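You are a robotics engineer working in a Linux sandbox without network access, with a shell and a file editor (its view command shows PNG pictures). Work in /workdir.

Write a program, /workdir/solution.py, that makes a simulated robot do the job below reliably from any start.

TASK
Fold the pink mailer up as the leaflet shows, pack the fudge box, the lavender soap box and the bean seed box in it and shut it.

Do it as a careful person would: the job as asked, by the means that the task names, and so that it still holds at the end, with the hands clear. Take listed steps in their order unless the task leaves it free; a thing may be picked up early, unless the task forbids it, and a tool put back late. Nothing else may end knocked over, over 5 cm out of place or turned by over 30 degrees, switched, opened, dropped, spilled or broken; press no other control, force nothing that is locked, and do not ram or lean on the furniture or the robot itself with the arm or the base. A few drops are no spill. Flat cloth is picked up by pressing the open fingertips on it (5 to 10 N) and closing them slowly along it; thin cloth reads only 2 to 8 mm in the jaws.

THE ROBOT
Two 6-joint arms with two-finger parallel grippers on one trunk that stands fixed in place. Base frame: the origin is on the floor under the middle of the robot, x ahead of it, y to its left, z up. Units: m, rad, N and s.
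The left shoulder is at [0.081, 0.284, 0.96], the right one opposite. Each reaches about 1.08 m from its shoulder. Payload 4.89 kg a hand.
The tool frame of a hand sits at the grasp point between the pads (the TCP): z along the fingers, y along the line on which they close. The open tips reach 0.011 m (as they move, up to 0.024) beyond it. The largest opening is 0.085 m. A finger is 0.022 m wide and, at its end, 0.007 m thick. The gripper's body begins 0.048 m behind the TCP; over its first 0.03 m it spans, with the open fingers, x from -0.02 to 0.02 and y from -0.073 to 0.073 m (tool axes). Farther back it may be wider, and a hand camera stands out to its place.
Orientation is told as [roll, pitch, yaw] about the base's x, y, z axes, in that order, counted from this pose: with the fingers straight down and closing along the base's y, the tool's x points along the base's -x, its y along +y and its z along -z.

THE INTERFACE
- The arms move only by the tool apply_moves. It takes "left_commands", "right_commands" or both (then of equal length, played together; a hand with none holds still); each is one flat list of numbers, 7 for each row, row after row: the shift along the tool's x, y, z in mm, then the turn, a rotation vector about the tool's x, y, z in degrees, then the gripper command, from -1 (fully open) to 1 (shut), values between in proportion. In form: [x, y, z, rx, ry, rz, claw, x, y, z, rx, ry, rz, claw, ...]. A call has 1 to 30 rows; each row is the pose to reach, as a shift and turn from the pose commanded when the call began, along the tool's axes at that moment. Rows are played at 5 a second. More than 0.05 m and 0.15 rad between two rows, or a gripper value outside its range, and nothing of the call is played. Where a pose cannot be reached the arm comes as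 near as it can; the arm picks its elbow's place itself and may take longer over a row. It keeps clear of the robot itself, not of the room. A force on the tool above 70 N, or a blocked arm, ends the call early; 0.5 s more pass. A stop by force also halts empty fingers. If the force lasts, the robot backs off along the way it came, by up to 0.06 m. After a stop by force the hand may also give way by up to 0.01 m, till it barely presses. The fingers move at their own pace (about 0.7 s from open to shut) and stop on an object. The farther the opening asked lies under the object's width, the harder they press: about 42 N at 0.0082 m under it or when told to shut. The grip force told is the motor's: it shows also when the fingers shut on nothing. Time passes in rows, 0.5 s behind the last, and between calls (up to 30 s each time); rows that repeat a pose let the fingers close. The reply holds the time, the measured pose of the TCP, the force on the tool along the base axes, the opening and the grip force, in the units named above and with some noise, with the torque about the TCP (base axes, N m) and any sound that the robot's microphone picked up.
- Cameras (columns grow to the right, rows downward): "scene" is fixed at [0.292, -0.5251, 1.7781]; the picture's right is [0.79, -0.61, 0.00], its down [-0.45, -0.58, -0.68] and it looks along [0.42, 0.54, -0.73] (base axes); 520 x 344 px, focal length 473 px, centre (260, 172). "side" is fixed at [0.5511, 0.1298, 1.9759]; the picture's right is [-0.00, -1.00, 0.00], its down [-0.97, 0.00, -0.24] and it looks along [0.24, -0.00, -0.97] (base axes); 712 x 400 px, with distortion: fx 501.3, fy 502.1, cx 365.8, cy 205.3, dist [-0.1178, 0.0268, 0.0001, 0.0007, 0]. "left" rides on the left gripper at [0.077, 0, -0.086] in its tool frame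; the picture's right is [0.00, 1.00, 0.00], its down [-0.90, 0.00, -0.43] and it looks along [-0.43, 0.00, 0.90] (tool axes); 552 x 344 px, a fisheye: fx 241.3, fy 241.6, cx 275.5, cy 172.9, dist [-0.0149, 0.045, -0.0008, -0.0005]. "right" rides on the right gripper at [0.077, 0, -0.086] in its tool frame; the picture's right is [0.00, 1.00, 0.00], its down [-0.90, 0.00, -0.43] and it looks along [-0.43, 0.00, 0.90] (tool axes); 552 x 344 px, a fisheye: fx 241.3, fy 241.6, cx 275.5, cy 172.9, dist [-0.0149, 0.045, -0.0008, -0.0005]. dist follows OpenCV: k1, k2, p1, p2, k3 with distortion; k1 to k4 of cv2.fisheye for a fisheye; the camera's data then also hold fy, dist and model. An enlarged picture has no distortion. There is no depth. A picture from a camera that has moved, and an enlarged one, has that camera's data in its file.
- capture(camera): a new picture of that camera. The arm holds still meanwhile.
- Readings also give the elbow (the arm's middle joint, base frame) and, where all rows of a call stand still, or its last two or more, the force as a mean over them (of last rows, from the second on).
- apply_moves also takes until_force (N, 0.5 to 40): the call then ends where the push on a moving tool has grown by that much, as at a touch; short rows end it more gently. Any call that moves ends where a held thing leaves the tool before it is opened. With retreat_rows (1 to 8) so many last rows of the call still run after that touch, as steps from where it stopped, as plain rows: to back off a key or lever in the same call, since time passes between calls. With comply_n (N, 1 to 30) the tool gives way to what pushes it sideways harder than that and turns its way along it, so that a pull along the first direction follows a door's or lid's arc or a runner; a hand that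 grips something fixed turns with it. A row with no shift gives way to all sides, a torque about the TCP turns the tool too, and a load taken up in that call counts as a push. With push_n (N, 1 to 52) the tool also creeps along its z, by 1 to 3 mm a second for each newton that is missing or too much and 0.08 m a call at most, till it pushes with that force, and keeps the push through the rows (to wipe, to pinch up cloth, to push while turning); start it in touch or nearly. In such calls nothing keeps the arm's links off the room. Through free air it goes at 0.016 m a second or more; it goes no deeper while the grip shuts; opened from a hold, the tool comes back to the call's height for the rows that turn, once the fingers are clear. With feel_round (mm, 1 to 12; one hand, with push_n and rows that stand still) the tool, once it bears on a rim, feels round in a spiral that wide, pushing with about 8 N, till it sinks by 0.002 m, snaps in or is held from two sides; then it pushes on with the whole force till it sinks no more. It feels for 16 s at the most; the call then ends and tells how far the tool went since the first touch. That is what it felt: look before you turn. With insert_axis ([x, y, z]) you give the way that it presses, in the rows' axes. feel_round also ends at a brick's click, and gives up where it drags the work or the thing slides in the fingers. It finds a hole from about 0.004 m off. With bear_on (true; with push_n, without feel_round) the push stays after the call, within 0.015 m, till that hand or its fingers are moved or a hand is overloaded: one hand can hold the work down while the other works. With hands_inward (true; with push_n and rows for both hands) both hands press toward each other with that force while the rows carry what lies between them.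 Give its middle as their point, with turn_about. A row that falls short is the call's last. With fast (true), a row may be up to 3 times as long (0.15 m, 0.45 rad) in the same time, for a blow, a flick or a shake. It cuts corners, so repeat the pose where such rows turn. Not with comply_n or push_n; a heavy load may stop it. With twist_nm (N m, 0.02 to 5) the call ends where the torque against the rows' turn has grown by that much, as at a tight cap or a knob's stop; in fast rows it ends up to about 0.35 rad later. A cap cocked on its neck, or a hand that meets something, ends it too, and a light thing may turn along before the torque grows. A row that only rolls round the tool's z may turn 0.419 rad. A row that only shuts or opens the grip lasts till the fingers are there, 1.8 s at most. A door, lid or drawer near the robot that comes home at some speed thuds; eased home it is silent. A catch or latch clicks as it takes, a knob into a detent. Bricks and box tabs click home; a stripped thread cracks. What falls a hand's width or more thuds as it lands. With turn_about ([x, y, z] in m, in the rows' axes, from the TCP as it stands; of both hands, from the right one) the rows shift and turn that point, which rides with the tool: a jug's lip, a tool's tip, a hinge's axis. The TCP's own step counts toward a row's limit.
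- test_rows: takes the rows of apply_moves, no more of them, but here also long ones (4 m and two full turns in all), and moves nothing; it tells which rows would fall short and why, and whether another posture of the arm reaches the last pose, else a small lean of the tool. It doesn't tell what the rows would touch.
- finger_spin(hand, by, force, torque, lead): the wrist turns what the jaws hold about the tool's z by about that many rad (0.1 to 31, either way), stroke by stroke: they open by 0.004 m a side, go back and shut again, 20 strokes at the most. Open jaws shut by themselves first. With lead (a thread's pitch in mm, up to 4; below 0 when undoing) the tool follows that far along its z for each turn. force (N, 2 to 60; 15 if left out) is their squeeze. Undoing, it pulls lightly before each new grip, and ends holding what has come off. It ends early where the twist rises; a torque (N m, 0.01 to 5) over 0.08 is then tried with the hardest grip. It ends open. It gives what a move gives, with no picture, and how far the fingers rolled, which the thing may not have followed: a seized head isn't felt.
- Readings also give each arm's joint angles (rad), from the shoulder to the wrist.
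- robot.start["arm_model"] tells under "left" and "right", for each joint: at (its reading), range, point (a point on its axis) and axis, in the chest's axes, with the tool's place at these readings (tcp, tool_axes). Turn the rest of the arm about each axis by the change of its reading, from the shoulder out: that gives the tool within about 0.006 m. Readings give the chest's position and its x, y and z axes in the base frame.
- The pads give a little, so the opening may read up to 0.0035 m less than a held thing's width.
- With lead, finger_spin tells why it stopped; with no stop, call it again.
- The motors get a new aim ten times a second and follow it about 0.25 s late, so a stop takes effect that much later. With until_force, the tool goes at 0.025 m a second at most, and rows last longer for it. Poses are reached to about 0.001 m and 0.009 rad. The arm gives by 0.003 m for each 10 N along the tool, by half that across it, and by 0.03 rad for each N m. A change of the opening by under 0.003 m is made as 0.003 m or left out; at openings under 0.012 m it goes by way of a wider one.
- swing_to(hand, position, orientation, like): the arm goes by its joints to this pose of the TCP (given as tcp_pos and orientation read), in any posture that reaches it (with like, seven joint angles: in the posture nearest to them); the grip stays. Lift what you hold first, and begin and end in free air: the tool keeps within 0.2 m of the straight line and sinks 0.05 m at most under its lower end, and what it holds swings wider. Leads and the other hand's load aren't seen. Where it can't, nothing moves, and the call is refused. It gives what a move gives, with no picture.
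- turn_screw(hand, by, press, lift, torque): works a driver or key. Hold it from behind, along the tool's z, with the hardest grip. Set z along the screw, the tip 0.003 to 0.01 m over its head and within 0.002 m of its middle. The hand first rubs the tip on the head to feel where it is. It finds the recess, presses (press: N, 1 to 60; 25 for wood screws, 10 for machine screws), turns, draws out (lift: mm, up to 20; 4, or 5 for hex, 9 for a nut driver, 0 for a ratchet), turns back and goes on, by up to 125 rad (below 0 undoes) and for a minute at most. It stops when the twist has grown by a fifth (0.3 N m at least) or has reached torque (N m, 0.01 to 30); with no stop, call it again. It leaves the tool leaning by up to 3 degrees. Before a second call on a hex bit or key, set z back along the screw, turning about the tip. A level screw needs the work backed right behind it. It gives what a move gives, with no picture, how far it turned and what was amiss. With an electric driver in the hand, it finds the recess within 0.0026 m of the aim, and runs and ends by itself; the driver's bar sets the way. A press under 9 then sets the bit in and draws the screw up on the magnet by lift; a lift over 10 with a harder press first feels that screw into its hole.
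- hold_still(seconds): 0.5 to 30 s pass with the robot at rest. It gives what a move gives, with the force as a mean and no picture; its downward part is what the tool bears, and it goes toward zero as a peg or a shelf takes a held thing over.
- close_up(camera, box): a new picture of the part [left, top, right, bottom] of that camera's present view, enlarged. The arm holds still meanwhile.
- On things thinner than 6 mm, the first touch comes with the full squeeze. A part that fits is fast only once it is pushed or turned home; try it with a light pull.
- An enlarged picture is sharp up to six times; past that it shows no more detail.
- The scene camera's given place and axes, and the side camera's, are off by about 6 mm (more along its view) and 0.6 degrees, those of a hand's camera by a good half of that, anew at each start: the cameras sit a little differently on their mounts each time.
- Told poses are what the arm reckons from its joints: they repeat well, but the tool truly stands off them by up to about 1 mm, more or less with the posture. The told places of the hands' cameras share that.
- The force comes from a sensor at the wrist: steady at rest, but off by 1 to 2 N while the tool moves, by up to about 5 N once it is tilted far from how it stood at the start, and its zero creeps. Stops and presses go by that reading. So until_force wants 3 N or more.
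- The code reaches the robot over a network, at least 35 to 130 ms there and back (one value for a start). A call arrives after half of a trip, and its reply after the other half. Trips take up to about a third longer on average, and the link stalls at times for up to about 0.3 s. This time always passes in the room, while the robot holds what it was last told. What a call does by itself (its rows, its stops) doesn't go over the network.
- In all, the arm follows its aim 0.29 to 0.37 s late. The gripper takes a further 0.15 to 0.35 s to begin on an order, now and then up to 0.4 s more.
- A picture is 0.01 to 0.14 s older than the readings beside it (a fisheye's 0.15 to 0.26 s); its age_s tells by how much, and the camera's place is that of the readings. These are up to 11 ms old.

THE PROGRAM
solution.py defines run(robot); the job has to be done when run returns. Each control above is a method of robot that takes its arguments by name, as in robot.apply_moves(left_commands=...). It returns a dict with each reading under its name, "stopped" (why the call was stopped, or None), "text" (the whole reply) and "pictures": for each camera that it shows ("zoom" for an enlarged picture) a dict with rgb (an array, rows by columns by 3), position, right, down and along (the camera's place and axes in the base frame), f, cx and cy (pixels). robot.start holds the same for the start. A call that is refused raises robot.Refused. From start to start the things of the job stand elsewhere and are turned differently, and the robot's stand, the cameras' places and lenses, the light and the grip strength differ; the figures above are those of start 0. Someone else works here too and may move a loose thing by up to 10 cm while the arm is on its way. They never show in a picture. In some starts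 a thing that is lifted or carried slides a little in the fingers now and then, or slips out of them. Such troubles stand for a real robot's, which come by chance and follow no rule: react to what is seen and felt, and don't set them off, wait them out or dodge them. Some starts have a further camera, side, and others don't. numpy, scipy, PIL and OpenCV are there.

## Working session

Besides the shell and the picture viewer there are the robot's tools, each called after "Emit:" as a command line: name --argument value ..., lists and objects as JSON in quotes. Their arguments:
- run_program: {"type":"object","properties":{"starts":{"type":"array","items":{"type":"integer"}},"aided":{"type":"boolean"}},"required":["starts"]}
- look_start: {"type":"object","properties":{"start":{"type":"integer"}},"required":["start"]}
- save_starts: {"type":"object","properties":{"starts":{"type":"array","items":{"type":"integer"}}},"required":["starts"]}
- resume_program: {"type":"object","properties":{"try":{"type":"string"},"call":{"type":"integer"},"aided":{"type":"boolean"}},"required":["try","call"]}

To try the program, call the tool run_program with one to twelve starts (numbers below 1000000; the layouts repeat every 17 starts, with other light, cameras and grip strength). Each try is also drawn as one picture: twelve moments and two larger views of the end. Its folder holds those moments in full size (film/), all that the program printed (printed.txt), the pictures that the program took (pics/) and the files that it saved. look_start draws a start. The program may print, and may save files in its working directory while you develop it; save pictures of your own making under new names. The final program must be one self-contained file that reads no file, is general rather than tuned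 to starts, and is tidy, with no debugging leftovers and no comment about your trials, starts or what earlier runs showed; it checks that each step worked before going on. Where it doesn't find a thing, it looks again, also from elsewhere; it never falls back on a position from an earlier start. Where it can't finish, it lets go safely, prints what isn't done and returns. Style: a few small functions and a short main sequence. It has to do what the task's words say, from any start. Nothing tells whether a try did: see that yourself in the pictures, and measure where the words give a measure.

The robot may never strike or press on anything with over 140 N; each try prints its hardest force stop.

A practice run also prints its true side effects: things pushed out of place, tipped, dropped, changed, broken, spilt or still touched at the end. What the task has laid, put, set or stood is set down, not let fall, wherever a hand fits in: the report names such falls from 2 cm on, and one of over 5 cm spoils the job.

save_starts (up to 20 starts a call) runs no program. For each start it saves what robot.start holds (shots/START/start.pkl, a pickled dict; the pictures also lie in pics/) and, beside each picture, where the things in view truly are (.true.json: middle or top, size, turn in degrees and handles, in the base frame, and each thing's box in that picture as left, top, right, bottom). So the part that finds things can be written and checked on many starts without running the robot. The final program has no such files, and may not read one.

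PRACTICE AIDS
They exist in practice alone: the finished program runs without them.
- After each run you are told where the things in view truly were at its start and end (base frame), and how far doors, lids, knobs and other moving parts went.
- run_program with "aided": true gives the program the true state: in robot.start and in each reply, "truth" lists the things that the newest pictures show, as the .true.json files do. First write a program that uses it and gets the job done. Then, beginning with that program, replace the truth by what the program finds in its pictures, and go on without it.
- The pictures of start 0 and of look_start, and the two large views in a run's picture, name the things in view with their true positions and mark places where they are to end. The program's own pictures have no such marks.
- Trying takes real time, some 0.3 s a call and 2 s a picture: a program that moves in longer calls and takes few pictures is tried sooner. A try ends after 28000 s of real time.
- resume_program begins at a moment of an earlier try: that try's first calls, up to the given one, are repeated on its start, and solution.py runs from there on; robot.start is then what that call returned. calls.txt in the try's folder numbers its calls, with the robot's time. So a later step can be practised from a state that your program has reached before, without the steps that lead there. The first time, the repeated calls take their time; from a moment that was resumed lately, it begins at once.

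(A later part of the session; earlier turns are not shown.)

Emit:
run_program --starts '[102,103,104,105,106,107,108,109,110,111,112,113]'

```text
start 102: the program ran to its end; ended at 715 s after 341 calls; force stops 0; side effects: none; picture: runs/047_start102/film.png
truly, at the start (base frame, m): pink mailer middle [0.796, 0.148, 0.741], turned -77.0 degrees; fudge box middle [0.816, 0.474, 0.749], turned -41.0 degrees; pink mailer inside top [0.8, 0.149, 0.743], turned -77.0 degrees; lavender soap box middle [0.84, -0.193, 0.749], turned -71.0 degrees; bean seed box middle [0.925, -0.216, 0.749], turned 3.0 degrees; pink mailer right front ear middle [0.741, 0.013, 0.741], turned to -0.0 degrees (shut 90.0, open 0.0); pink mailer left inner wall middle [0.75, 0.341, 0.741], turned to 0.0 degrees (shut 90.0, open 0.0); pink mailer left front ear middle [0.687, 0.244, 0.741], turned to -0.0 degrees (shut 90.0, open 0.0); pink mailer left wall top middle [0.758, 0.308, 0.741], turned to 0.0 degrees (shut 90.0, open 0.0); pink mailer left outer wall middle [0.766, 0.274, 0.741], turned to -0.0 degrees (shut 90.0, open 0.0); pink mailer right inner wall middle [0.841, -0.046, 0.741], turned to 0.0 degrees (shut 90.0, open 0.0); pink mailer right wall top middle [0.834, -0.013, 0.741], turned to 0.0 degrees (shut 90.0, open 0.0); pink mailer right outer wall middle [0.826, 0.021, 0.741], turned to -0.0 degrees (shut 90.0, open 0.0); pink mailer front wall middle [0.713, 0.128, 0.741], turned to 0.0 degrees (shut 90.0, open 0.0); pink mailer left back ear middle [0.85, 0.283, 0.741], turned to 0.0 degrees (shut 90.0, open 0.0)
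truly, at the end (base frame, m): pink mailer middle [0.705, 0.011, 0.741], turned -88.0 degrees; fudge box middle [0.703, 0.065, 0.752], turned 4.0 degrees; pink mailer inside top [0.709, 0.011, 0.743], turned -88.0 degrees; lavender soap box middle [0.709, -0.042, 0.752], turned 1.0 degrees; bean seed box middle [0.707, 0.011, 0.752], turned 2.0 degrees; pink mailer left wall top middle [0.702, 0.106, 0.805], turned to 82.1 degrees (shut 90.0, open 0.0); pink mailer right wall top middle [0.709, -0.084, 0.805], turned to 80.7 degrees (shut 90.0, open 0.0); pink mailer left outer wall middle [0.702, 0.11, 0.773], turned to 89.6 degrees (shut 90.0, open 0.0); pink mailer right outer wall middle [0.709, -0.087, 0.773], turned to 89.6 degrees (shut 90.0, open 0.0); pink mailer left front ear middle [0.671, 0.105, 0.772], turned to 89.5 degrees (shut 90.0, open 0.0); pink mailer right front ear middle [0.679, -0.085, 0.772], turned to 89.5 degrees (shut 90.0, open 0.0); pink mailer left inner wall middle [0.702, 0.102, 0.774], turned to 97.2 degrees (shut 90.0, open 0.0); pink mailer right inner wall middle [0.709, -0.08, 0.775], turned to 98.6 degrees (shut 90.0, open 0.0); pink mailer left lid wing middle [0.703, 0.094, 0.781], turned to 101.2 degrees (shut 90.0, open 0.0); pink mailer right lid wing middle [0.709, -0.071, 0.781], turned to 101.2 degrees (shut 90.0, open 0.0); pink mailer left back ear middle [0.731, 0.107, 0.771], turned to 89.5 degrees (shut 90.0, open 0.0)
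truly, parts that move: pink mailer right front ear turns from 90 (shut) to 0 (open) degrees: -0 at the start, -20.9 to 152.4 on the way, 89.5 at the end; pink mailer left inner wall turns from 90 (shut) to 0 (open) degrees: 0 at the start, 0 to 107.5 on the way, 97.2 at the end; pink mailer left front ear turns from 90 (shut) to 0 (open) degrees: -0 at the start, -20.9 to 152.2 on the way, 89.5 at the end; pink mailer left wall top turns from 90 (shut) to 0 (open) degrees: 0 at the start, 0 to 99.6 on the way, 82.1 at the end; pink mailer left outer wall turns from 90 (shut) to 0 (open) degrees: -0 at the start, -0 to 90.4 on the way, 89.6 at the end; pink mailer right inner wall turns from 90 (shut) to 0 (open) degrees: 0 at the start, 0 to 109.1 on the way, 98.6 at the end; pink mailer right wall top turns from 90 (shut) to 0 (open) degrees: 0 at the start, 0 to 91.1 on the way, 80.7 at the end; pink mailer right outer wall turns from 90 (shut) to 0 (open) degrees: -0 at the start, -0 to 90.4 on the way, 89.6 at the end

start 103: the program ran to its end; ended at 720 s after 359 calls; force stops 0; side effects: none; picture: runs/047_start103/film.png
truly, at the start (base frame, m): pink mailer middle [0.789, 0.048, 0.741], turned -12.0 degrees; fudge box middle [0.64, 0.233, 0.749], turned 59.0 degrees; pink mailer inside top [0.79, 0.052, 0.743], turned -12.0 degrees; lavender soap box middle [0.636, -0.174, 0.749], turned 110.0 degrees; bean seed box middle [0.854, -0.325, 0.749], turned -14.0 degrees; pink mailer left lid wing middle [0.718, 0.237, 0.741], turned to 0.0 degrees (shut 90.0, open 0.0); pink mailer left back ear middle [0.691, 0.155, 0.741], turned to 0.0 degrees (shut 90.0, open 0.0); pink mailer left inner wall middle [0.595, 0.09, 0.741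], turned to 0.0 degrees (shut 90.0, open 0.0); pink mailer left wall top middle [0.628, 0.083, 0.741], turned to 0.0 degrees (shut 90.0, open 0.0); pink mailer left outer wall middle [0.662, 0.076, 0.741], turned to -0.0 degrees (shut 90.0, open 0.0); pink mailer lid middle [0.826, 0.213, 0.741], turned to -0.0 degrees (shut 90.0, open 0.0); pink mailer tuck flap middle [0.843, 0.292, 0.741], turned to -0.0 degrees (shut 90.0, open 0.0); pink mailer back wall middle [0.808, 0.132, 0.741], turned to -0.0 degrees (shut 90.0, open 0.0); pink mailer left front ear middle [0.655, -0.009, 0.741], turned to -0.0 degrees (shut 90.0, open 0.0); pink mailer right lid wing middle [0.933, 0.19, 0.741], turned to 0.0 degrees (shut 90.0, open 0.0); pink mailer front wall middle [0.771, -0.035, 0.741], turned to 0.0 degrees (shut 90.0, open 0.0)
truly, at the end (base frame, m): pink mailer middle [0.655, 0.013, 0.741], turned -89.0 degrees; fudge box middle [0.653, 0.066, 0.752], turned 2.0 degrees; pink mailer inside top [0.659, 0.013, 0.743], turned -89.0 degrees; lavender soap box middle [0.657, -0.04, 0.752], turned 180.0 degrees; bean seed box middle [0.656, 0.013, 0.752], turned 1.0 degrees; pink mailer right wall top middle [0.657, -0.082, 0.805], turned to 80.0 degrees (shut 90.0, open 0.0); pink mailer left wall top middle [0.653, 0.108, 0.805], turned to 81.5 degrees (shut 90.0, open 0.0); pink mailer right outer wall middle [0.657, -0.086, 0.773], turned to 89.6 degrees (shut 90.0, open 0.0); pink mailer left outer wall middle [0.653, 0.111, 0.773], turned to 89.6 degrees (shut 90.0, open 0.0); pink mailer right front ear middle [0.627, -0.083, 0.772], turned to 89.5 degrees (shut 90.0, open 0.0); pink mailer left front ear middle [0.623, 0.107, 0.772], turned to 89.5 degrees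 (shut 90.0, open 0.0); pink mailer right inner wall middle [0.657, -0.079, 0.775], turned to 99.2 degrees (shut 90.0, open 0.0); pink mailer left inner wall middle [0.653, 0.104, 0.775], turned to 97.8 degrees (shut 90.0, open 0.0); pink mailer right lid wing middle [0.658, -0.07, 0.779], turned to 100.9 degrees (shut 90.0, open 0.0); pink mailer left lid wing middle [0.655, 0.095, 0.779], turned to 101.2 degrees (shut 90.0, open 0.0); pink mailer right back ear middle [0.687, -0.082, 0.771], turned to 89.5 degrees (shut 90.0, open 0.0)
truly, parts that move: pink mailer left lid wing turns from 90 (shut) to 0 (open) degrees: 0 at the start, 0 to 171.6 on the way, 101.2 at the end; pink mailer left back ear turns from 90 (shut) to 0 (open) degrees: 0 at the start, -24.6 to 144.3 on the way, 89.5 at the end; pink mailer left inner wall turns from 90 (shut) to 0 (open) degrees: 0 at the start, -0.1 to 109.3 on the way, 97.8 at the end; pink mailer left wall top turns from 90 (shut) to 0 (open) degrees: 0 at the start, -0.2 to 99.5 on the way, 81.5 at the end; pink mailer left outer wall turns from 90 (shut) to 0 (open) degrees: -0 at the start, -1.2 to 90.4 on the way, 89.6 at the end; pink mailer lid turns from 90 (shut) to 0 (open) degrees: -0 at the start, -45.2 to 91.5 on the way, 91.5 at the end; pink mailer tuck flap turns from 90 (shut) to 0 (open) degrees: -0 at the start, -0 to 115.2 on the way, 88.1 at the end; pink mailer back wall turns from 90 (shut) to 0 (open) degrees: -0 at the start, -0.6 to 145.3 on the way, 91 at the end

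start 104: the program ran to its end; ended at 768 s after 358 calls; force stops 0; side effects: none; picture: runs/047_start104/film.png
truly, at the start (base frame, m): pink mailer middle [0.802, 0.104, 0.741], turned 43.0 degrees; fudge box middle [0.764, 0.496, 0.749], turned 164.0 degrees; pink mailer inside top [0.799, 0.107, 0.743], turned 43.0 degrees; lavender soap box middle [0.893, -0.162, 0.749], turned 142.0 degrees; bean seed box middle [0.885, -0.088, 0.749], turned 5.0 degrees; pink mailer tuck flap middle [0.633, 0.288, 0.741], turned to -0.0 degrees (shut 90.0, open 0.0); pink mailer right lid wing middle [0.769, 0.303, 0.741], turned to 0.0 degrees (shut 90.0, open 0.0); pink mailer lid middle [0.687, 0.229, 0.741], turned to -0.0 degrees (shut 90.0, open 0.0); pink mailer left inner wall middle [0.655, -0.031, 0.741], turned to 0.0 degrees (shut 90.0, open 0.0); pink mailer left wall top middle [0.681, -0.008, 0.741], turned to 0.0 degrees (shut 90.0, open 0.0); pink mailer left front ear middle [0.772, -0.038, 0.741], turned to -0.0 degrees (shut 90.0, open 0.0); pink mailer left outer wall middle [0.706, 0.016, 0.741], turned to -0.0 degrees (shut 90.0, open 0.0); pink mailer left lid wing middle [0.606, 0.154, 0.741], turned to 0.0 degrees (shut 90.0, open 0.0); pink mailer back wall middle [0.744, 0.167, 0.741], turned to -0.0 degrees (shut 90.0, open 0.0); pink mailer right back ear middle [0.833, 0.246, 0.741], turned to 0.0 degrees (shut 90.0, open 0.0); pink mailer left back ear middle [0.658, 0.085, 0.741], turned to 0.0 degrees (shut 90.0, open 0.0)
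truly, at the end (base frame, m): pink mailer middle [0.654, 0.009, 0.741], turned -88.0 degrees; fudge box middle [0.653, 0.064, 0.752], turned -177.0 degrees; pink mailer inside top [0.658, 0.009, 0.743], turned -88.0 degrees; lavender soap box middle [0.658, -0.044, 0.752], turned -179.0 degrees; bean seed box middle [0.656, 0.01, 0.752], turned 2.0 degrees; pink mailer left wall top middle [0.651, 0.104, 0.805], turned to 81.6 degrees (shut 90.0, open 0.0); pink mailer right wall top middle [0.658, -0.086, 0.805], turned to 79.3 degrees (shut 90.0, open 0.0); pink mailer left outer wall middle [0.65, 0.108, 0.773], turned to 89.6 degrees (shut 90.0, open 0.0); pink mailer right outer wall middle [0.658, -0.089, 0.773], turned to 89.7 degrees (shut 90.0, open 0.0); pink mailer left front ear middle [0.62, 0.103, 0.772], turned to 89.5 degrees (shut 90.0, open 0.0); pink mailer right front ear middle [0.628, -0.087, 0.772], turned to 89.5 degrees (shut 90.0, open 0.0); pink mailer left inner wall middle [0.651, 0.1, 0.775], turned to 97.7 degrees (shut 90.0, open 0.0); pink mailer right inner wall middle [0.658, -0.082, 0.775], turned to 99.9 degrees (shut 90.0, open 0.0); pink mailer left lid wing middle [0.652, 0.092, 0.779], turned to 100.4 degrees (shut 90.0, open 0.0); pink mailer right lid wing middle [0.659, -0.074, 0.779], turned to 100.5 degrees (shut 90.0, open 0.0); pink mailer left back ear middle [0.68, 0.105, 0.771], turned to 89.5 degrees (shut 90.0, open 0.0)
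truly, parts that move: pink mailer tuck flap turns from 90 (shut) to 0 (open) degrees: -0 at the start, -0 to 115.3 on the way, 88.2 at the end; pink mailer right lid wing turns from 90 (shut) to 0 (open) degrees: 0 at the start, 0 to 170.4 on the way, 100.5 at the end; pink mailer lid turns from 90 (shut) to 0 (open) degrees: -0 at the start, -45.3 to 91.4 on the way, 91.4 at the end; pink mailer left inner wall turns from 90 (shut) to 0 (open) degrees: 0 at the start, 0 to 107.5 on the way, 97.7 at the end; pink mailer left wall top turns from 90 (shut) to 0 (open) degrees: 0 at the start, -0.1 to 99.5 on the way, 81.6 at the end; pink mailer left front ear turns from 90 (shut) to 0 (open) degrees: -0 at the start, -14.9 to 153.2 on the way, 89.5 at the end; pink mailer left outer wall turns from 90 (shut) to 0 (open) degrees: -0 at the start, -7.8 to 90.4 on the way, 89.6 at the end; pink mailer left lid wing turns from 90 (shut) to 0 (open) degrees: 0 at the start, 0 to 171.2 on the way, 100.4 at the end

start 105: the program ran to its end; ended at 283 s after 147 calls; force stops 1, the hardest at 70 N; side effects: none; picture: runs/047_start105/film.png
truly, at the start (base frame, m): pink mailer middle [0.796, 0.007, 0.741], turned 83.0 degrees; fudge box middle [0.794, 0.326, 0.749], turned -117.0 degrees; pink mailer inside top [0.792, 0.008, 0.743], turned 83.0 degrees; lavender soap box middle [0.971, -0.239, 0.749], turned -95.0 degrees; bean seed box middle [0.724, -0.289, 0.749], turned 96.0 degrees; pink mailer right lid wing middle [0.64, 0.136, 0.741], turned to 0.0 degrees (shut 90.0, open 0.0); pink mailer tuck flap middle [0.548, 0.036, 0.741], turned to -0.0 degrees (shut 90.0, open 0.0); pink mailer lid middle [0.628, 0.027, 0.741],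 turned to -0.0 degrees (shut 90.0, open 0.0); pink mailer right back ear middle [0.726, 0.135, 0.741], turned to 0.0 degrees (shut 90.0, open 0.0); pink mailer left inner wall middle [0.774, -0.191, 0.741], turned to 0.0 degrees (shut 90.0, open 0.0); pink mailer left wall top middle [0.778, -0.157, 0.741], turned to 0.0 degrees (shut 90.0, open 0.0); pink mailer back wall middle [0.711, 0.017, 0.741], turned to -0.0 degrees (shut 90.0, open 0.0); pink mailer left back ear middle [0.699, -0.101, 0.741], turned to 0.0 degrees (shut 90.0, open 0.0); pink mailer left outer wall middle [0.782, -0.122, 0.741], turned to -0.0 degrees (shut 90.0, open 0.0); pink mailer left lid wing middle [0.615, -0.083, 0.741], turned to 0.0 degrees (shut 90.0, open 0.0); pink mailer right outer wall middle [0.811, 0.136, 0.741], turned to -0.0 degrees (shut 90.0, open 0.0)
truly, at the end (base frame, m): pink mailer middle [0.656, 0.013, 0.741], turned -88.0 degrees; fudge box middle [0.791, 0.383, 0.749], turned -117.0 degrees; pink mailer inside top [0.66, 0.014, 0.743], turned -88.0 degrees; lavender soap box middle [0.931, -0.339, 0.749], turned -95.0 degrees; bean seed box middle [0.69, -0.34, 0.749], turned 96.0 degrees; pink mailer tuck flap middle [0.733, 0.016, 0.936], turned to 1.4 degrees (shut 90.0, open 0.0); pink mailer lid middle [0.724, 0.016, 0.856], turned to -0.3 degrees (shut 90.0, open 0.0); pink mailer front wall middle [0.596, 0.012, 0.772], turned to 78.0 degrees (shut 90.0, open 0.0); pink mailer right lid wing middle [0.727, -0.095, 0.856], turned to 0.5 degrees (shut 90.0, open 0.0); pink mailer right front ear middle [0.599, -0.107, 0.771], turned to -0.7 degrees (shut 90.0, open 0.0); pink mailer back wall middle [0.714, 0.015, 0.773], turned to 83.2 degrees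 (shut 90.0, open 0.0); pink mailer right back ear middle [0.722, -0.103, 0.771], turned to -11.3 degrees (shut 90.0, open 0.0); pink mailer right outer wall middle [0.66, -0.116, 0.742], turned to 0.0 degrees (shut 90.0, open 0.0); pink mailer left lid wing middle [0.721, 0.126, 0.856], turned to 0.0 degrees (shut 90.0, open 0.0); pink mailer left front ear middle [0.592, 0.13, 0.771], turned to -0.7 degrees (shut 90.0, open 0.0); pink mailer right wall top middle [0.661, -0.151, 0.742], turned to -0.0 degrees (shut 90.0, open 0.0)
truly, parts that move: pink mailer right lid wing turns from 90 (shut) to 0 (open) degrees: 0 at the start, 0 to 0.5 on the way, 0.5 at the end; pink mailer tuck flap turns from 90 (shut) to 0 (open) degrees: -0 at the start, -0 to 2.3 on the way, 1.4 at the end; pink mailer lid turns from 90 (shut) to 0 (open) degrees: -0 at the start, -11.4 to 7.1 on the way, -0.3 at the end; pink mailer right back ear turns from 90 (shut) to 0 (open) degrees: 0 at the start, -25.1 to 0.2 on the way, -11.3 at the end; pink mailer left inner wall turns from 90 (shut) to 0 (open) degrees: 0 at the start, -0.2 to 0 on the way, -0 at the end; pink mailer left wall top turns from 90 (shut) to 0 (open) degrees: 0 at the start, -0.3 to 0.1 on the way, 0 at the end; pink mailer back wall turns from 90 (shut) to 0 (open) degrees: -0 at the start, -0.4 to 145.5 on the way, 83.2 at the end; pink mailer left back ear turns from 90 (shut) to 0 (open) degrees: 0 at the start, -25.1 to 0.1 on the way, -11.4 at the end
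Stopped: a hand met something (stopped in row 5 (left hand): the force on the tool passed its limit at 70 N (the readings are from after the stop); the commanded pose is now the measured one). Not done: folding the tray, folding the lid's flaps, packing, shutting the lid.

start 106: the program ran to its end; ended at 680 s after 326 calls; force stops 0; side effects: none; picture: runs/047_start106/film.png
truly, at the start (base frame, m): pink mailer middle [0.726, 0.084, 0.741], turned -127.0 degrees; fudge box middle [0.909, 0.363, 0.749], turned -40.0 degrees; pink mailer inside top [0.729, 0.081, 0.743], turned -127.0 degrees; lavender soap box middle [0.793, -0.363, 0.749], turned 120.0 degrees; bean seed box middle [0.803, -0.252, 0.749], turned 175.0 degrees; pink mailer right lid wing middle [0.795, -0.107, 0.741], turned to 0.0 degrees (shut 90.0, open 0.0); pink mailer right back ear middle [0.722, -0.062, 0.741], turned to 0.0 degrees (shut 90.0, open 0.0); pink mailer left front ear middle [0.731, 0.229, 0.741], turned to -0.0 degrees (shut 90.0, open 0.0); pink mailer right inner wall middle [0.606, -0.075, 0.741], turned to 0.0 degrees (shut 90.0, open 0.0); pink mailer front wall middle [0.658, 0.135, 0.741], turned to 0.0 degrees (shut 90.0, open 0.0); pink mailer right wall top middle [0.627, -0.048, 0.741], turned to 0.0 degrees (shut 90.0, open 0.0); pink mailer right outer wall middle [0.648, -0.02, 0.741], turned to -0.0 degrees (shut 90.0, open 0.0); pink mailer tuck flap middle [0.926, -0.067, 0.741], turned to -0.0 degrees (shut 90.0, open 0.0); pink mailer left outer wall middle [0.805, 0.187, 0.741], turned to -0.0 degrees (shut 90.0, open 0.0); pink mailer left wall top middle [0.826, 0.215, 0.741], turned to 0.0 degrees (shut 90.0, open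 0.0); pink mailer lid middle [0.861, -0.018, 0.741], turned to -0.0 degrees (shut 90.0, open 0.0)
truly, at the end (base frame, m): pink mailer middle [0.659, 0.012, 0.741], turned -88.0 degrees; fudge box middle [0.656, 0.065, 0.752], turned 3.0 degrees; pink mailer inside top [0.663, 0.012, 0.743], turned -88.0 degrees; lavender soap box middle [0.66, -0.042, 0.752], turned -179.0 degrees; bean seed box middle [0.65, 0.011, 0.752], turned -178.0 degrees; pink mailer right wall top middle [0.662, -0.083, 0.805], turned to 80.3 degrees (shut 90.0, open 0.0); pink mailer left wall top middle [0.656, 0.107, 0.805], turned to 81.3 degrees (shut 90.0, open 0.0); pink mailer right outer wall middle [0.662, -0.086, 0.773], turned to 89.6 degrees (shut 90.0, open 0.0); pink mailer left outer wall middle [0.656, 0.11, 0.773], turned to 89.6 degrees (shut 90.0, open 0.0); pink mailer right front ear middle [0.632, -0.084, 0.772], turned to 89.5 degrees (shut 90.0, open 0.0); pink mailer left front ear middle [0.625, 0.106, 0.772], turned to 89.5 degrees (shut 90.0, open 0.0); pink mailer right inner wall middle [0.662, -0.079, 0.775], turned to 99.0 degrees (shut 90.0, open 0.0); pink mailer left inner wall middle [0.656, 0.103, 0.775], turned to 97.9 degrees (shut 90.0, open 0.0); pink mailer right lid wing middle [0.663, -0.071, 0.779], turned to 100.6 degrees (shut 90.0, open 0.0); pink mailer left lid wing middle [0.657, 0.095, 0.78], turned to 100.8 degrees (shut 90.0, open 0.0); pink mailer right back ear middle [0.692, -0.082, 0.771], turned to 89.5 degrees (shut 90.0, open 0.0)
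truly, parts that move: pink mailer right lid wing turns from 90 (shut) to 0 (open) degrees: 0 at the start, 0 to 171.5 on the way, 100.6 at the end; pink mailer right back ear turns from 90 (shut) to 0 (open) degrees: 0 at the start, -26 to 143.3 on the way, 89.5 at the end; pink mailer left front ear turns from 90 (shut) to 0 (open) degrees: -0 at the start, -21.8 to 153.8 on the way, 89.5 at the end; pink mailer right inner wall turns from 90 (shut) to 0 (open) degrees: 0 at the start, 0 to 109.6 on the way, 99 at the end; pink mailer front wall turns from 90 (shut) to 0 (open) degrees: 0 at the start, -0.9 to 144.3 on the way, 89.5 at the end; pink mailer right wall top turns from 90 (shut) to 0 (open) degrees: 0 at the start, 0 to 91.4 on the way, 80.3 at the end; pink mailer right outer wall turns from 90 (shut) to 0 (open) degrees: -0 at the start, -0 to 90.4 on the way, 89.6 at the end; pink mailer tuck flap turns from 90 (shut) to 0 (open) degrees: -0 at the start, -0 to 115.3 on the way, 88.1 at the end

start 107: the program ran to its end; ended at 754 s after 374 calls; force stops 0; side effects: none; picture: runs/047_start107/film.png
truly, at the start (base frame, m): pink mailer middle [0.744, -0.07, 0.741], turned -80.0 degrees; fudge box middle [0.905, 0.176, 0.749], turned -52.0 degrees; pink mailer inside top [0.748, -0.07, 0.743], turned -80.0 degrees; lavender soap box middle [0.916, -0.317, 0.749], turned 104.0 degrees; bean seed box middle [0.971, -0.228, 0.749], turned -163.0 degrees; pink mailer left front ear middle [0.64, 0.031, 0.741], turned to -0.0 degrees (shut 90.0, open 0.0); pink mailer left inner wall middle [0.708, 0.125, 0.741], turned to 0.0 degrees (shut 90.0, open 0.0); pink mailer left wall top middle [0.714, 0.092, 0.741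], turned to 0.0 degrees (shut 90.0, open 0.0); pink mailer left outer wall middle [0.721, 0.057, 0.741], turned to -0.0 degrees (shut 90.0, open 0.0); pink mailer right front ear middle [0.682, -0.202, 0.741], turned to -0.0 degrees (shut 90.0, open 0.0); pink mailer front wall middle [0.66, -0.086, 0.741], turned to 0.0 degrees (shut 90.0, open 0.0); pink mailer left back ear middle [0.805, 0.061, 0.741], turned to 0.0 degrees (shut 90.0, open 0.0); pink mailer right outer wall middle [0.767, -0.198, 0.741], turned to -0.0 degrees (shut 90.0, open 0.0); pink mailer right wall top middle [0.773, -0.233, 0.741], turned to 0.0 degrees (shut 90.0, open 0.0); pink mailer right inner wall middle [0.78, -0.266, 0.741], turned to 0.0 degrees (shut 90.0, open 0.0)
truly, at the end (base frame, m): pink mailer middle [0.659, 0.011, 0.741], turned -87.0 degrees; fudge box middle [0.654, 0.065, 0.752], turned 5.0 degrees; pink mailer inside top [0.663, 0.012, 0.743], turned -87.0 degrees; lavender soap box middle [0.663, -0.042, 0.752], turned -178.0 degrees; bean seed box middle [0.66, 0.012, 0.752], turned -177.0 degrees; pink mailer left wall top middle [0.654, 0.106, 0.805], turned to 81.8 degrees (shut 90.0, open 0.0); pink mailer right wall top middle [0.664, -0.084, 0.805], turned to 80.4 degrees (shut 90.0, open 0.0); pink mailer left outer wall middle [0.654, 0.11, 0.773], turned to 89.6 degrees (shut 90.0, open 0.0); pink mailer right outer wall middle [0.665, -0.087, 0.773], turned to 89.6 degrees (shut 90.0, open 0.0); pink mailer left front ear middle [0.623, 0.105, 0.772], turned to 89.5 degrees (shut 90.0, open 0.0); pink mailer right front ear middle [0.634, -0.085, 0.772], turned to 89.5 degrees (shut 90.0, open 0.0); pink mailer left inner wall middle [0.654, 0.103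, 0.775], turned to 97.5 degrees (shut 90.0, open 0.0); pink mailer right inner wall middle [0.664, -0.08, 0.775], turned to 98.9 degrees (shut 90.0, open 0.0); pink mailer left lid wing middle [0.656, 0.094, 0.78], turned to 101.8 degrees (shut 90.0, open 0.0); pink mailer right lid wing middle [0.665, -0.071, 0.779], turned to 100.9 degrees (shut 90.0, open 0.0); pink mailer left back ear middle [0.683, 0.108, 0.771], turned to 89.5 degrees (shut 90.0, open 0.0)
truly, parts that move: pink mailer left front ear turns from 90 (shut) to 0 (open) degrees: -0 at the start, -21 to 152.2 on the way, 89.5 at the end; pink mailer left inner wall turns from 90 (shut) to 0 (open) degrees: 0 at the start, 0 to 109.7 on the way, 97.5 at the end; pink mailer left wall top turns from 90 (shut) to 0 (open) degrees: 0 at the start, 0 to 99.6 on the way, 81.8 at the end; pink mailer left outer wall turns from 90 (shut) to 0 (open) degrees: -0 at the start, -0 to 90.4 on the way, 89.6 at the end; pink mailer right front ear turns from 90 (shut) to 0 (open) degrees: -0 at the start, -21 to 151.3 on the way, 89.5 at the end; pink mailer front wall turns from 90 (shut) to 0 (open) degrees: 0 at the start, -1 to 144 on the way, 89.2 at the end; pink mailer left back ear turns from 90 (shut) to 0 (open) degrees: 0 at the start, -24.2 to 146.5 on the way, 89.5 at the end; pink mailer right outer wall turns from 90 (shut) to 0 (open) degrees: -0 at the start, -0 to 90.4 on the way, 89.6 at the end

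start 108: the program ran to its end; ended at 713 s after 340 calls; force stops 0; side effects: none; picture: runs/047_start108/film.png
truly, at the start (base frame, m): pink mailer middle [0.703, 0.12, 0.741], turned -73.0 degrees; fudge box middle [0.811, 0.396, 0.749], turned -71.0 degrees; pink mailer inside top [0.706, 0.121, 0.743], turned -73.0 degrees; lavender soap box middle [0.755, -0.171, 0.749], turned -41.0 degrees; bean seed box middle [0.924, -0.137, 0.749], turned -178.0 degrees; pink mailer right front ear middle [0.657, -0.018, 0.741], turned to -0.0 degrees (shut 90.0, open 0.0); pink mailer right inner wall middle [0.761, -0.07, 0.741], turned to 0.0 degrees (shut 90.0, open 0.0); pink mailer right wall top middle [0.751, -0.037, 0.741], turned to 0.0 degrees (shut 90.0, open 0.0); pink mailer right outer wall middle [0.741, -0.004, 0.741], turned to -0.0 degrees (shut 90.0, open 0.0); pink mailer left inner wall middle [0.644, 0.311, 0.741], turned to 0.0 degrees (shut 90.0, open 0.0); pink mailer left wall top middle [0.654, 0.278, 0.741], turned to 0.0 degrees (shut 90.0, open 0.0); pink mailer left outer wall middle [0.664, 0.245, 0.741], turned to -0.0 degrees (shut 90.0, open 0.0); pink mailer left front ear middle [0.587, 0.209, 0.741], turned to -0.0 degrees (shut 90.0, open 0.0); pink mailer left back ear middle [0.748, 0.259, 0.741], turned to 0.0 degrees (shut 90.0, open 0.0); pink mailer front wall middle [0.621, 0.095, 0.741], turned to 0.0 degrees (shut 90.0, open 0.0); pink mailer right back ear middle [0.818, 0.032, 0.741], turned to 0.0 degrees (shut 90.0, open 0.0)
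truly, at the end (base frame, m): pink mailer middle [0.662, 0.011, 0.741], turned -87.0 degrees; fudge box middle [0.662, 0.066, 0.752], turned 3.0 degrees; pink mailer inside top [0.666, 0.011, 0.743], turned -87.0 degrees; lavender soap box middle [0.669, -0.041, 0.752], turned 1.0 degrees; bean seed box middle [0.665, 0.013, 0.752], turned -178.0 degrees; pink mailer right wall top middle [0.667, -0.084, 0.805], turned to 80.3 degrees (shut 90.0, open 0.0); pink mailer left wall top middle [0.658, 0.106, 0.805], turned to 81.4 degrees (shut 90.0, open 0.0); pink mailer left outer wall middle [0.658, 0.11, 0.773], turned to 89.6 degrees (shut 90.0, open 0.0); pink mailer right outer wall middle [0.667, -0.087, 0.773], turned to 89.6 degrees (shut 90.0, open 0.0); pink mailer right front ear middle [0.637, -0.085, 0.772], turned to 89.5 degrees (shut 90.0, open 0.0); pink mailer left front ear middle [0.627, 0.105, 0.772], turned to 89.5 degrees (shut 90.0, open 0.0); pink mailer right inner wall middle [0.667, -0.08, 0.775], turned to 98.9 degrees (shut 90.0, open 0.0); pink mailer left inner wall middle [0.658, 0.102, 0.775], turned to 97.9 degrees (shut 90.0, open 0.0); pink mailer left lid wing middle [0.659, 0.094, 0.78], turned to 100.8 degrees (shut 90.0, open 0.0); pink mailer right lid wing middle [0.668, -0.071, 0.78], turned to 101.1 degrees (shut 90.0, open 0.0); pink mailer left back ear middle [0.687, 0.108, 0.771], turned to 89.5 degrees (shut 90.0, open 0.0)
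truly, parts that move: pink mailer right front ear turns from 90 (shut) to 0 (open) degrees: -0 at the start, -20.7 to 153.9 on the way, 89.5 at the end; pink mailer right inner wall turns from 90 (shut) to 0 (open) degrees: 0 at the start, 0 to 109.1 on the way, 98.9 at the end; pink mailer right wall top turns from 90 (shut) to 0 (open) degrees: 0 at the start, 0 to 92.1 on the way, 80.3 at the end; pink mailer right outer wall turns from 90 (shut) to 0 (open) degrees: -0 at the start, -0 to 90.4 on the way, 89.6 at the end; pink mailer left inner wall turns from 90 (shut) to 0 (open) degrees: 0 at the start, 0 to 109.6 on the way, 97.9 at the end; pink mailer left wall top turns from 90 (shut) to 0 (open) degrees: 0 at the start, 0 to 99.6 on the way, 81.4 at the end; pink mailer left outer wall turns from 90 (shut) to 0 (open) degrees: -0 at the start, -0 to 90.4 on the way, 89.6 at the end; pink mailer left front ear turns from 90 (shut) to 0 (open) degrees: -0 at the start, -20.7 to 150.7 on the way, 89.5 at the end

start 109: the program ran to its end; ended at 789 s after 398 calls; force stops 0; side effects: none; picture: runs/047_start109/film.png
truly, at the start (base frame, m): pink mailer middle [0.702, -0.12, 0.741], turned -119.0 degrees; fudge box middle [0.68, 0.258, 0.749], turned -27.0 degrees; pink mailer inside top [0.705, -0.122, 0.743], turned -119.0 degrees; lavender soap box middle [0.751, -0.429, 0.749], turned 153.0 degrees; bean seed box middle [0.866, -0.416, 0.749], turned 71.0 degrees; pink mailer right inner wall middle [0.606, -0.295, 0.741], turned to 0.0 degrees (shut 90.0, open 0.0); pink mailer left front ear middle [0.685, 0.024, 0.741], turned to -0.0 degrees (shut 90.0, open 0.0); pink mailer right wall top middle [0.623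, -0.265, 0.741], turned to 0.0 degrees (shut 90.0, open 0.0); pink mailer front wall middle [0.627, -0.079, 0.741], turned to 0.0 degrees (shut 90.0, open 0.0); pink mailer right outer wall middle [0.64, -0.234, 0.741], turned to -0.0 degrees (shut 90.0, open 0.0); pink mailer right back ear middle [0.719, -0.265, 0.741], turned to 0.0 degrees (shut 90.0, open 0.0); pink mailer left outer wall middle [0.764, -0.006, 0.741], turned to -0.0 degrees (shut 90.0, open 0.0); pink mailer left wall top middle [0.781, 0.024, 0.741], turned to 0.0 degrees (shut 90.0, open 0.0); pink mailer left inner wall middle [0.797, 0.054, 0.741], turned to 0.0 degrees (shut 90.0, open 0.0); pink mailer right lid wing middle [0.798, -0.298, 0.741], turned to 0.0 degrees (shut 90.0, open 0.0); pink mailer right front ear middle [0.571, -0.184, 0.741], turned to -0.0 degrees (shut 90.0, open 0.0)
truly, at the end (base frame, m): pink mailer middle [0.659, 0.012, 0.741], turned -87.0 degrees; fudge box middle [0.657, 0.066, 0.752], turned 4.0 degrees; pink mailer inside top [0.663, 0.013, 0.743], turned -87.0 degrees; lavender soap box middle [0.662, -0.041, 0.752], turned -179.0 degrees; bean seed box middle [0.66, 0.012, 0.752], turned 3.0 degrees; pink mailer right wall top middle [0.664, -0.083, 0.805], turned to 80.6 degrees (shut 90.0, open 0.0); pink mailer left wall top middle [0.655, 0.107, 0.805], turned to 81.5 degrees (shut 90.0, open 0.0); pink mailer right outer wall middle [0.664, -0.086, 0.773], turned to 89.6 degrees (shut 90.0, open 0.0); pink mailer left outer wall middle [0.655, 0.111, 0.773], turned to 89.6 degrees (shut 90.0, open 0.0); pink mailer right front ear middle [0.633, -0.084, 0.772], turned to 89.5 degrees (shut 90.0, open 0.0); pink mailer left front ear middle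 [0.624, 0.106, 0.772], turned to 89.5 degrees (shut 90.0, open 0.0); pink mailer right inner wall middle [0.664, -0.079, 0.775], turned to 98.7 degrees (shut 90.0, open 0.0); pink mailer left inner wall middle [0.655, 0.104, 0.775], turned to 97.8 degrees (shut 90.0, open 0.0); pink mailer right lid wing middle [0.664, -0.07, 0.779], turned to 100.4 degrees (shut 90.0, open 0.0); pink mailer left lid wing middle [0.657, 0.095, 0.779], turned to 101.2 degrees (shut 90.0, open 0.0); pink mailer right back ear middle [0.693, -0.081, 0.771], turned to 89.5 degrees (shut 90.0, open 0.0)
truly, parts that move: pink mailer right inner wall turns from 90 (shut) to 0 (open) degrees: 0 at the start, 0 to 109.3 on the way, 98.7 at the end; pink mailer left front ear turns from 90 (shut) to 0 (open) degrees: -0 at the start, -20.2 to 150.9 on the way, 89.5 at the end; pink mailer right wall top turns from 90 (shut) to 0 (open) degrees: 0 at the start, 0 to 92.8 on the way, 80.6 at the end; pink mailer front wall turns from 90 (shut) to 0 (open) degrees: 0 at the start, -0.9 to 143.7 on the way, 89.2 at the end; pink mailer right outer wall turns from 90 (shut) to 0 (open) degrees: -0 at the start, -0 to 90.4 on the way, 89.6 at the end; pink mailer right back ear turns from 90 (shut) to 0 (open) degrees: 0 at the start, -24 to 145 on the way, 89.5 at the end; pink mailer left outer wall turns from 90 (shut) to 0 (open) degrees: -0 at the start, -0 to 90.4 on the way, 89.6 at the end; pink mailer left wall top turns from 90 (shut) to 0 (open) degrees: 0 at the start, 0 to 99.3 on the way, 81.5 at the end

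start 110: the program ran to its end; ended at 428 s after 210 calls; force stops 0; side effects: none; picture: runs/047_start110/film.png
truly, at the start (base frame, m): pink mailer middle [0.778, -0.01, 0.741], turned 137.0 degrees; fudge box middle [0.734, 0.336, 0.749], turned 85.0 degrees; pink mailer inside top [0.775, -0.013, 0.743], turned 137.0 degrees; lavender soap box middle [0.728, -0.367, 0.749], turned 162.0 degrees; bean seed box middle [0.975, -0.235, 0.749], turned -51.0 degrees; pink mailer right inner wall middle [0.632, 0.126, 0.741], turned to 0.0 degrees (shut 90.0, open 0.0); pink mailer tuck flap middle [0.608, -0.193, 0.741], turned to -0.0 degrees (shut 90.0, open 0.0); pink mailer right wall top middle [0.657, 0.102, 0.741], turned to 0.0 degrees (shut 90.0, open 0.0); pink mailer right outer wall middle [0.683, 0.079, 0.741], turned to -0.0 degrees (shut 90.0, open 0.0); pink mailer right lid wing middle [0.582, -0.059, 0.741], turned to 0.0 degrees (shut 90.0, open 0.0); pink mailer lid middle [0.663, -0.134, 0.741], turned to -0.0 degrees (shut 90.0, open 0.0); pink mailer right back ear middle [0.634, 0.009, 0.741], turned to 0.0 degrees (shut 90.0, open 0.0); pink mailer right front ear middle [0.749, 0.133, 0.741], turned to -0.0 degrees (shut 90.0, open 0.0); pink mailer left lid wing middle [0.743, -0.209, 0.741], turned to 0.0 degrees (shut 90.0, open 0.0); pink mailer back wall middle [0.72, -0.073, 0.741], turned to -0.0 degrees (shut 90.0, open 0.0); pink mailer front wall middle [0.836, 0.052, 0.741], turned to 0.0 degrees (shut 90.0, open 0.0)
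truly, at the end (base frame, m): pink mailer middle [0.653, 0.018, 0.742], turned -89.0 degrees; fudge box middle [0.73, 0.38, 0.749], turned 85.0 degrees; pink mailer inside top [0.657, 0.018, 0.743], turned -89.0 degrees; lavender soap box middle [0.728, -0.367, 0.749], turned 162.0 degrees; bean seed box middle [0.91, -0.32, 0.749], turned -50.0 degrees; pink mailer tuck flap middle [0.729, 0.02, 0.936], turned to 1.3 degrees (shut 90.0, open 0.0); pink mailer left lid wing middle [0.718, 0.13, 0.856], turned to 0.4 degrees (shut 90.0, open 0.0); pink mailer right lid wing middle [0.723, -0.091, 0.856], turned to 0.0 degrees (shut 90.0, open 0.0); pink mailer lid middle [0.721, 0.019, 0.856], turned to 1.2 degrees (shut 90.0, open 0.0); pink mailer right inner wall middle [0.655, -0.09, 0.808], turned to 67.2 degrees (shut 90.0, open 0.0); pink mailer right wall top middle [0.656, -0.119, 0.794], turned to 41.9 degrees (shut 90.0, open 0.0); pink mailer left front ear middle [0.618, 0.114, 0.773], turned to 85.5 degrees (shut 90.0, open 0.0); pink mailer left back ear middle [0.685, 0.116, 0.774], turned to 83.1 degrees (shut 90.0, open 0.0); pink mailer right front ear middle [0.622, -0.079, 0.773], turned to 87.8 degrees (shut 90.0, open 0.0); pink mailer right back ear middle [0.69, -0.08, 0.774], turned to 80.8 degrees (shut 90.0, open 0.0); pink mailer right outer wall middle [0.655, -0.1, 0.766], turned to 51.5 degrees (shut 90.0, open 0.0)
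truly, parts that move: pink mailer right inner wall turns from 90 (shut) to 0 (open) degrees: 0 at the start, -0.4 to 113.6 on the way, 67.2 at the end; pink mailer tuck flap turns from 90 (shut) to 0 (open) degrees: -0 at the start, -0 to 2.4 on the way, 1.3 at the end; pink mailer right wall top turns from 90 (shut) to 0 (open) degrees: 0 at the start, -0.5 to 76.3 on the way, 41.9 at the end; pink mailer right outer wall turns from 90 (shut) to 0 (open) degrees: -0 at the start, -2.6 to 90.4 on the way, 51.5 at the end; pink mailer right lid wing turns from 90 (shut) to 0 (open) degrees: 0 at the start, 0 to 0 on the way, 0 at the end; pink mailer lid turns from 90 (shut) to 0 (open) degrees: -0 at the start, -10.5 to 8.9 on the way, 1.2 at the end; pink mailer right back ear turns from 90 (shut) to 0 (open) degrees: 0 at the start, -23.8 to 143 on the way, 80.8 at the end; pink mailer right front ear turns from 90 (shut) to 0 (open) degrees: -0 at the start, -20.1 to 154 on the way, 87.8 at the end
Stopped: the right tabs did not lock. Not done: folding the tray, folding the lid's flaps, packing, shutting the lid.

start 111: the program ran to its end; ended at 387 s after 181 calls; force stops 0; side effects: none; picture: runs/047_start111/film.png
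truly, at the start (base frame, m): pink mailer middle [0.746, -0.017, 0.741], turned -111.0 degrees; fudge box middle [0.798, 0.297, 0.749], turned 103.0 degrees; pink mailer inside top [0.749, -0.018, 0.743], turned -111.0 degrees; lavender soap box middle [0.878, -0.399, 0.749], turned -107.0 degrees; bean seed box middle [0.7, -0.398, 0.749], turned -130.0 degrees; pink mailer left front ear middle [0.71, 0.124, 0.741], turned to -0.0 degrees (shut 90.0, open 0.0); pink mailer front wall middle [0.666, 0.014, 0.741], turned to 0.0 degrees (shut 90.0, open 0.0); pink mailer right inner wall middle [0.674, -0.203, 0.741], turned to 0.0 degrees (shut 90.0, open 0.0); pink mailer right wall top middle [0.686, -0.171, 0.741], turned to 0.0 degrees (shut 90.0, open 0.0); pink mailer left outer wall middle [0.792, 0.104, 0.741], turned to -0.0 degrees (shut 90.0, open 0.0); pink mailer left wall top middle [0.805, 0.137, 0.741], turned to 0.0 degrees (shut 90.0, open 0.0); pink mailer right back ear middle [0.781, -0.158, 0.741], turned to 0.0 degrees (shut 90.0, open 0.0); pink mailer right outer wall middle [0.699, -0.138, 0.741], turned to -0.0 degrees (shut 90.0, open 0.0); pink mailer right front ear middle [0.624, -0.097, 0.741], turned to -0.0 degrees (shut 90.0, open 0.0); pink mailer left inner wall middle [0.817, 0.169, 0.741], turned to 0.0 degrees (shut 90.0, open 0.0); pink mailer right lid wing middle [0.864, -0.181, 0.741], turned to 0.0 degrees (shut 90.0, open 0.0)
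truly, at the end (base frame, m): pink mailer middle [0.603, 0.015, 0.741], turned -89.0 degrees; fudge box middle [0.83, 0.341, 0.749], turned 103.0 degrees; pink mailer inside top [0.607, 0.015, 0.743], turned -89.0 degrees; lavender soap box middle [0.878, -0.399, 0.749], turned -107.0 degrees; bean seed box middle [0.7, -0.398, 0.749], turned -130.0 degrees; pink mailer tuck flap middle [0.678, 0.016, 0.936], turned to 1.3 degrees (shut 90.0, open 0.0); pink mailer left lid wing middle [0.67, 0.126, 0.856], turned to 0.0 degrees (shut 90.0, open 0.0); pink mailer right lid wing middle [0.672, -0.094, 0.856], turned to 0.0 degrees (shut 90.0, open 0.0); pink mailer lid middle [0.671, 0.016, 0.856], turned to 1.2 degrees (shut 90.0, open 0.0); pink mailer right wall top middle [0.604, -0.08, 0.805], turned to 77.1 degrees (shut 90.0, open 0.0); pink mailer left front ear middle [0.569, 0.111, 0.774], turned to 87.1 degrees (shut 90.0, open 0.0); pink mailer left back ear middle [0.636, 0.114, 0.774], turned to 82.8 degrees (shut 90.0, open 0.0); pink mailer right inner wall middle [0.604, -0.076, 0.775], turned to 102.1 degrees (shut 90.0, open 0.0); pink mailer right outer wall middle [0.604, -0.083, 0.773], turned to 89.6 degrees (shut 90.0, open 0.0); pink mailer right front ear middle [0.571, -0.08, 0.774], turned to 89.5 degrees (shut 90.0, open 0.0); pink mailer right back ear middle [0.638, -0.079, 0.774], turned to 89.4 degrees (shut 90.0, open 0.0)
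truly, parts that move: pink mailer left front ear turns from 90 (shut) to 0 (open) degrees: -0 at the start, -16.7 to 154.8 on the way, 87.1 at the end; pink mailer front wall turns from 90 (shut) to 0 (open) degrees: 0 at the start, -1.1 to 142.4 on the way, 84.8 at the end; pink mailer right inner wall turns from 90 (shut) to 0 (open) degrees: 0 at the start, 0 to 110.2 on the way, 102.1 at the end; pink mailer right wall top turns from 90 (shut) to 0 (open) degrees: 0 at the start, 0 to 78.7 on the way, 77.1 at the end; pink mailer left outer wall turns from 90 (shut) to 0 (open) degrees: -0 at the start, -0 to 0.4 on the way, -0 at the end; pink mailer left wall top turns from 90 (shut) to 0 (open) degrees: 0 at the start, 0 to 0.6 on the way, 0.6 at the end; pink mailer right back ear turns from 90 (shut) to 0 (open) degrees: 0 at the start, -26.2 to 139.9 on the way, 89.4 at the end; pink mailer right outer wall turns from 90 (shut) to 0 (open) degrees: -0 at the start, -0 to 90.3 on the way, 89.6 at the end
Stopped: the right tabs did not lock. Not done: folding the tray, folding the lid's flaps, packing, shutting the lid.

start 112: the program ran to its end; ended at 675 s after 314 calls; force stops 0; side effects: none; picture: runs/047_start112/film.png
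truly, at the start (base frame, m): pink mailer middle [0.731, 0.028, 0.741], turned -87.0 degrees; fudge box middle [0.695, 0.374, 0.749], turned 166.0 degrees; pink mailer inside top [0.735, 0.028, 0.743], turned -87.0 degrees; lavender soap box middle [0.653, -0.233, 0.749], turned 126.0 degrees; bean seed box middle [0.785, -0.421, 0.749], turned -78.0 degrees; pink mailer left front ear middle [0.641, 0.142, 0.741], turned to -0.0 degrees (shut 90.0, open 0.0); pink mailer right front ear middle [0.654, -0.095, 0.741], turned to -0.0 degrees (shut 90.0, open 0.0); pink mailer right inner wall middle [0.742, -0.171, 0.741], turned to 0.0 degrees (shut 90.0, open 0.0); pink mailer right wall top middle [0.74, -0.137, 0.741], turned to 0.0 degrees (shut 90.0, open 0.0); pink mailer left wall top middle [0.722, 0.192, 0.741], turned to 0.0 degrees (shut 90.0, open 0.0); pink mailer left inner wall middle [0.721, 0.227, 0.741], turned to 0.0 degrees (shut 90.0, open 0.0); pink mailer left outer wall middle [0.724, 0.158, 0.741], turned to -0.0 degrees (shut 90.0, open 0.0); pink mailer front wall middle [0.646, 0.023, 0.741], turned to 0.0 degrees (shut 90.0, open 0.0); pink mailer right outer wall middle [0.738, -0.102, 0.741], turned to -0.0 degrees (shut 90.0, open 0.0); pink mailer left back ear middle [0.809, 0.151, 0.741], turned to 0.0 degrees (shut 90.0, open 0.0); pink mailer right back ear middle [0.822, -0.086, 0.741], turned to 0.0 degrees (shut 90.0, open 0.0)
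truly, at the end (base frame, m): pink mailer middle [0.656, 0.016, 0.741], turned -89.0 degrees; fudge box middle [0.655, 0.072, 0.752], turned -178.0 degrees; pink mailer inside top [0.66, 0.016, 0.743], turned -89.0 degrees; lavender soap box middle [0.66, -0.035, 0.752], turned -180.0 degrees; bean seed box middle [0.66, 0.019, 0.752], turned 1.0 degrees; pink mailer right wall top middle [0.659, -0.079, 0.805], turned to 80.5 degrees (shut 90.0, open 0.0); pink mailer left wall top middle [0.654, 0.111, 0.805], turned to 83.1 degrees (shut 90.0, open 0.0); pink mailer right outer wall middle [0.659, -0.082, 0.773], turned to 89.6 degrees (shut 90.0, open 0.0); pink mailer right front ear middle [0.628, -0.08, 0.772], turned to 89.5 degrees (shut 90.0, open 0.0); pink mailer left outer wall middle [0.654, 0.115, 0.773], turned to 89.6 degrees (shut 90.0, open 0.0); pink mailer left front ear middle [0.624, 0.111, 0.772], turned to 89.5 degrees (shut 90.0, open 0.0); pink mailer right inner wall middle [0.659, -0.075, 0.775], turned to 98.8 degrees (shut 90.0, open 0.0); pink mailer left inner wall middle [0.654, 0.108, 0.774], turned to 96.2 degrees (shut 90.0, open 0.0); pink mailer right lid wing middle [0.66, -0.066, 0.779], turned to 101.3 degrees (shut 90.0, open 0.0); pink mailer left lid wing middle [0.656, 0.099, 0.779], turned to 101.3 degrees (shut 90.0, open 0.0); pink mailer right back ear middle [0.688, -0.078, 0.771], turned to 89.5 degrees (shut 90.0, open 0.0)
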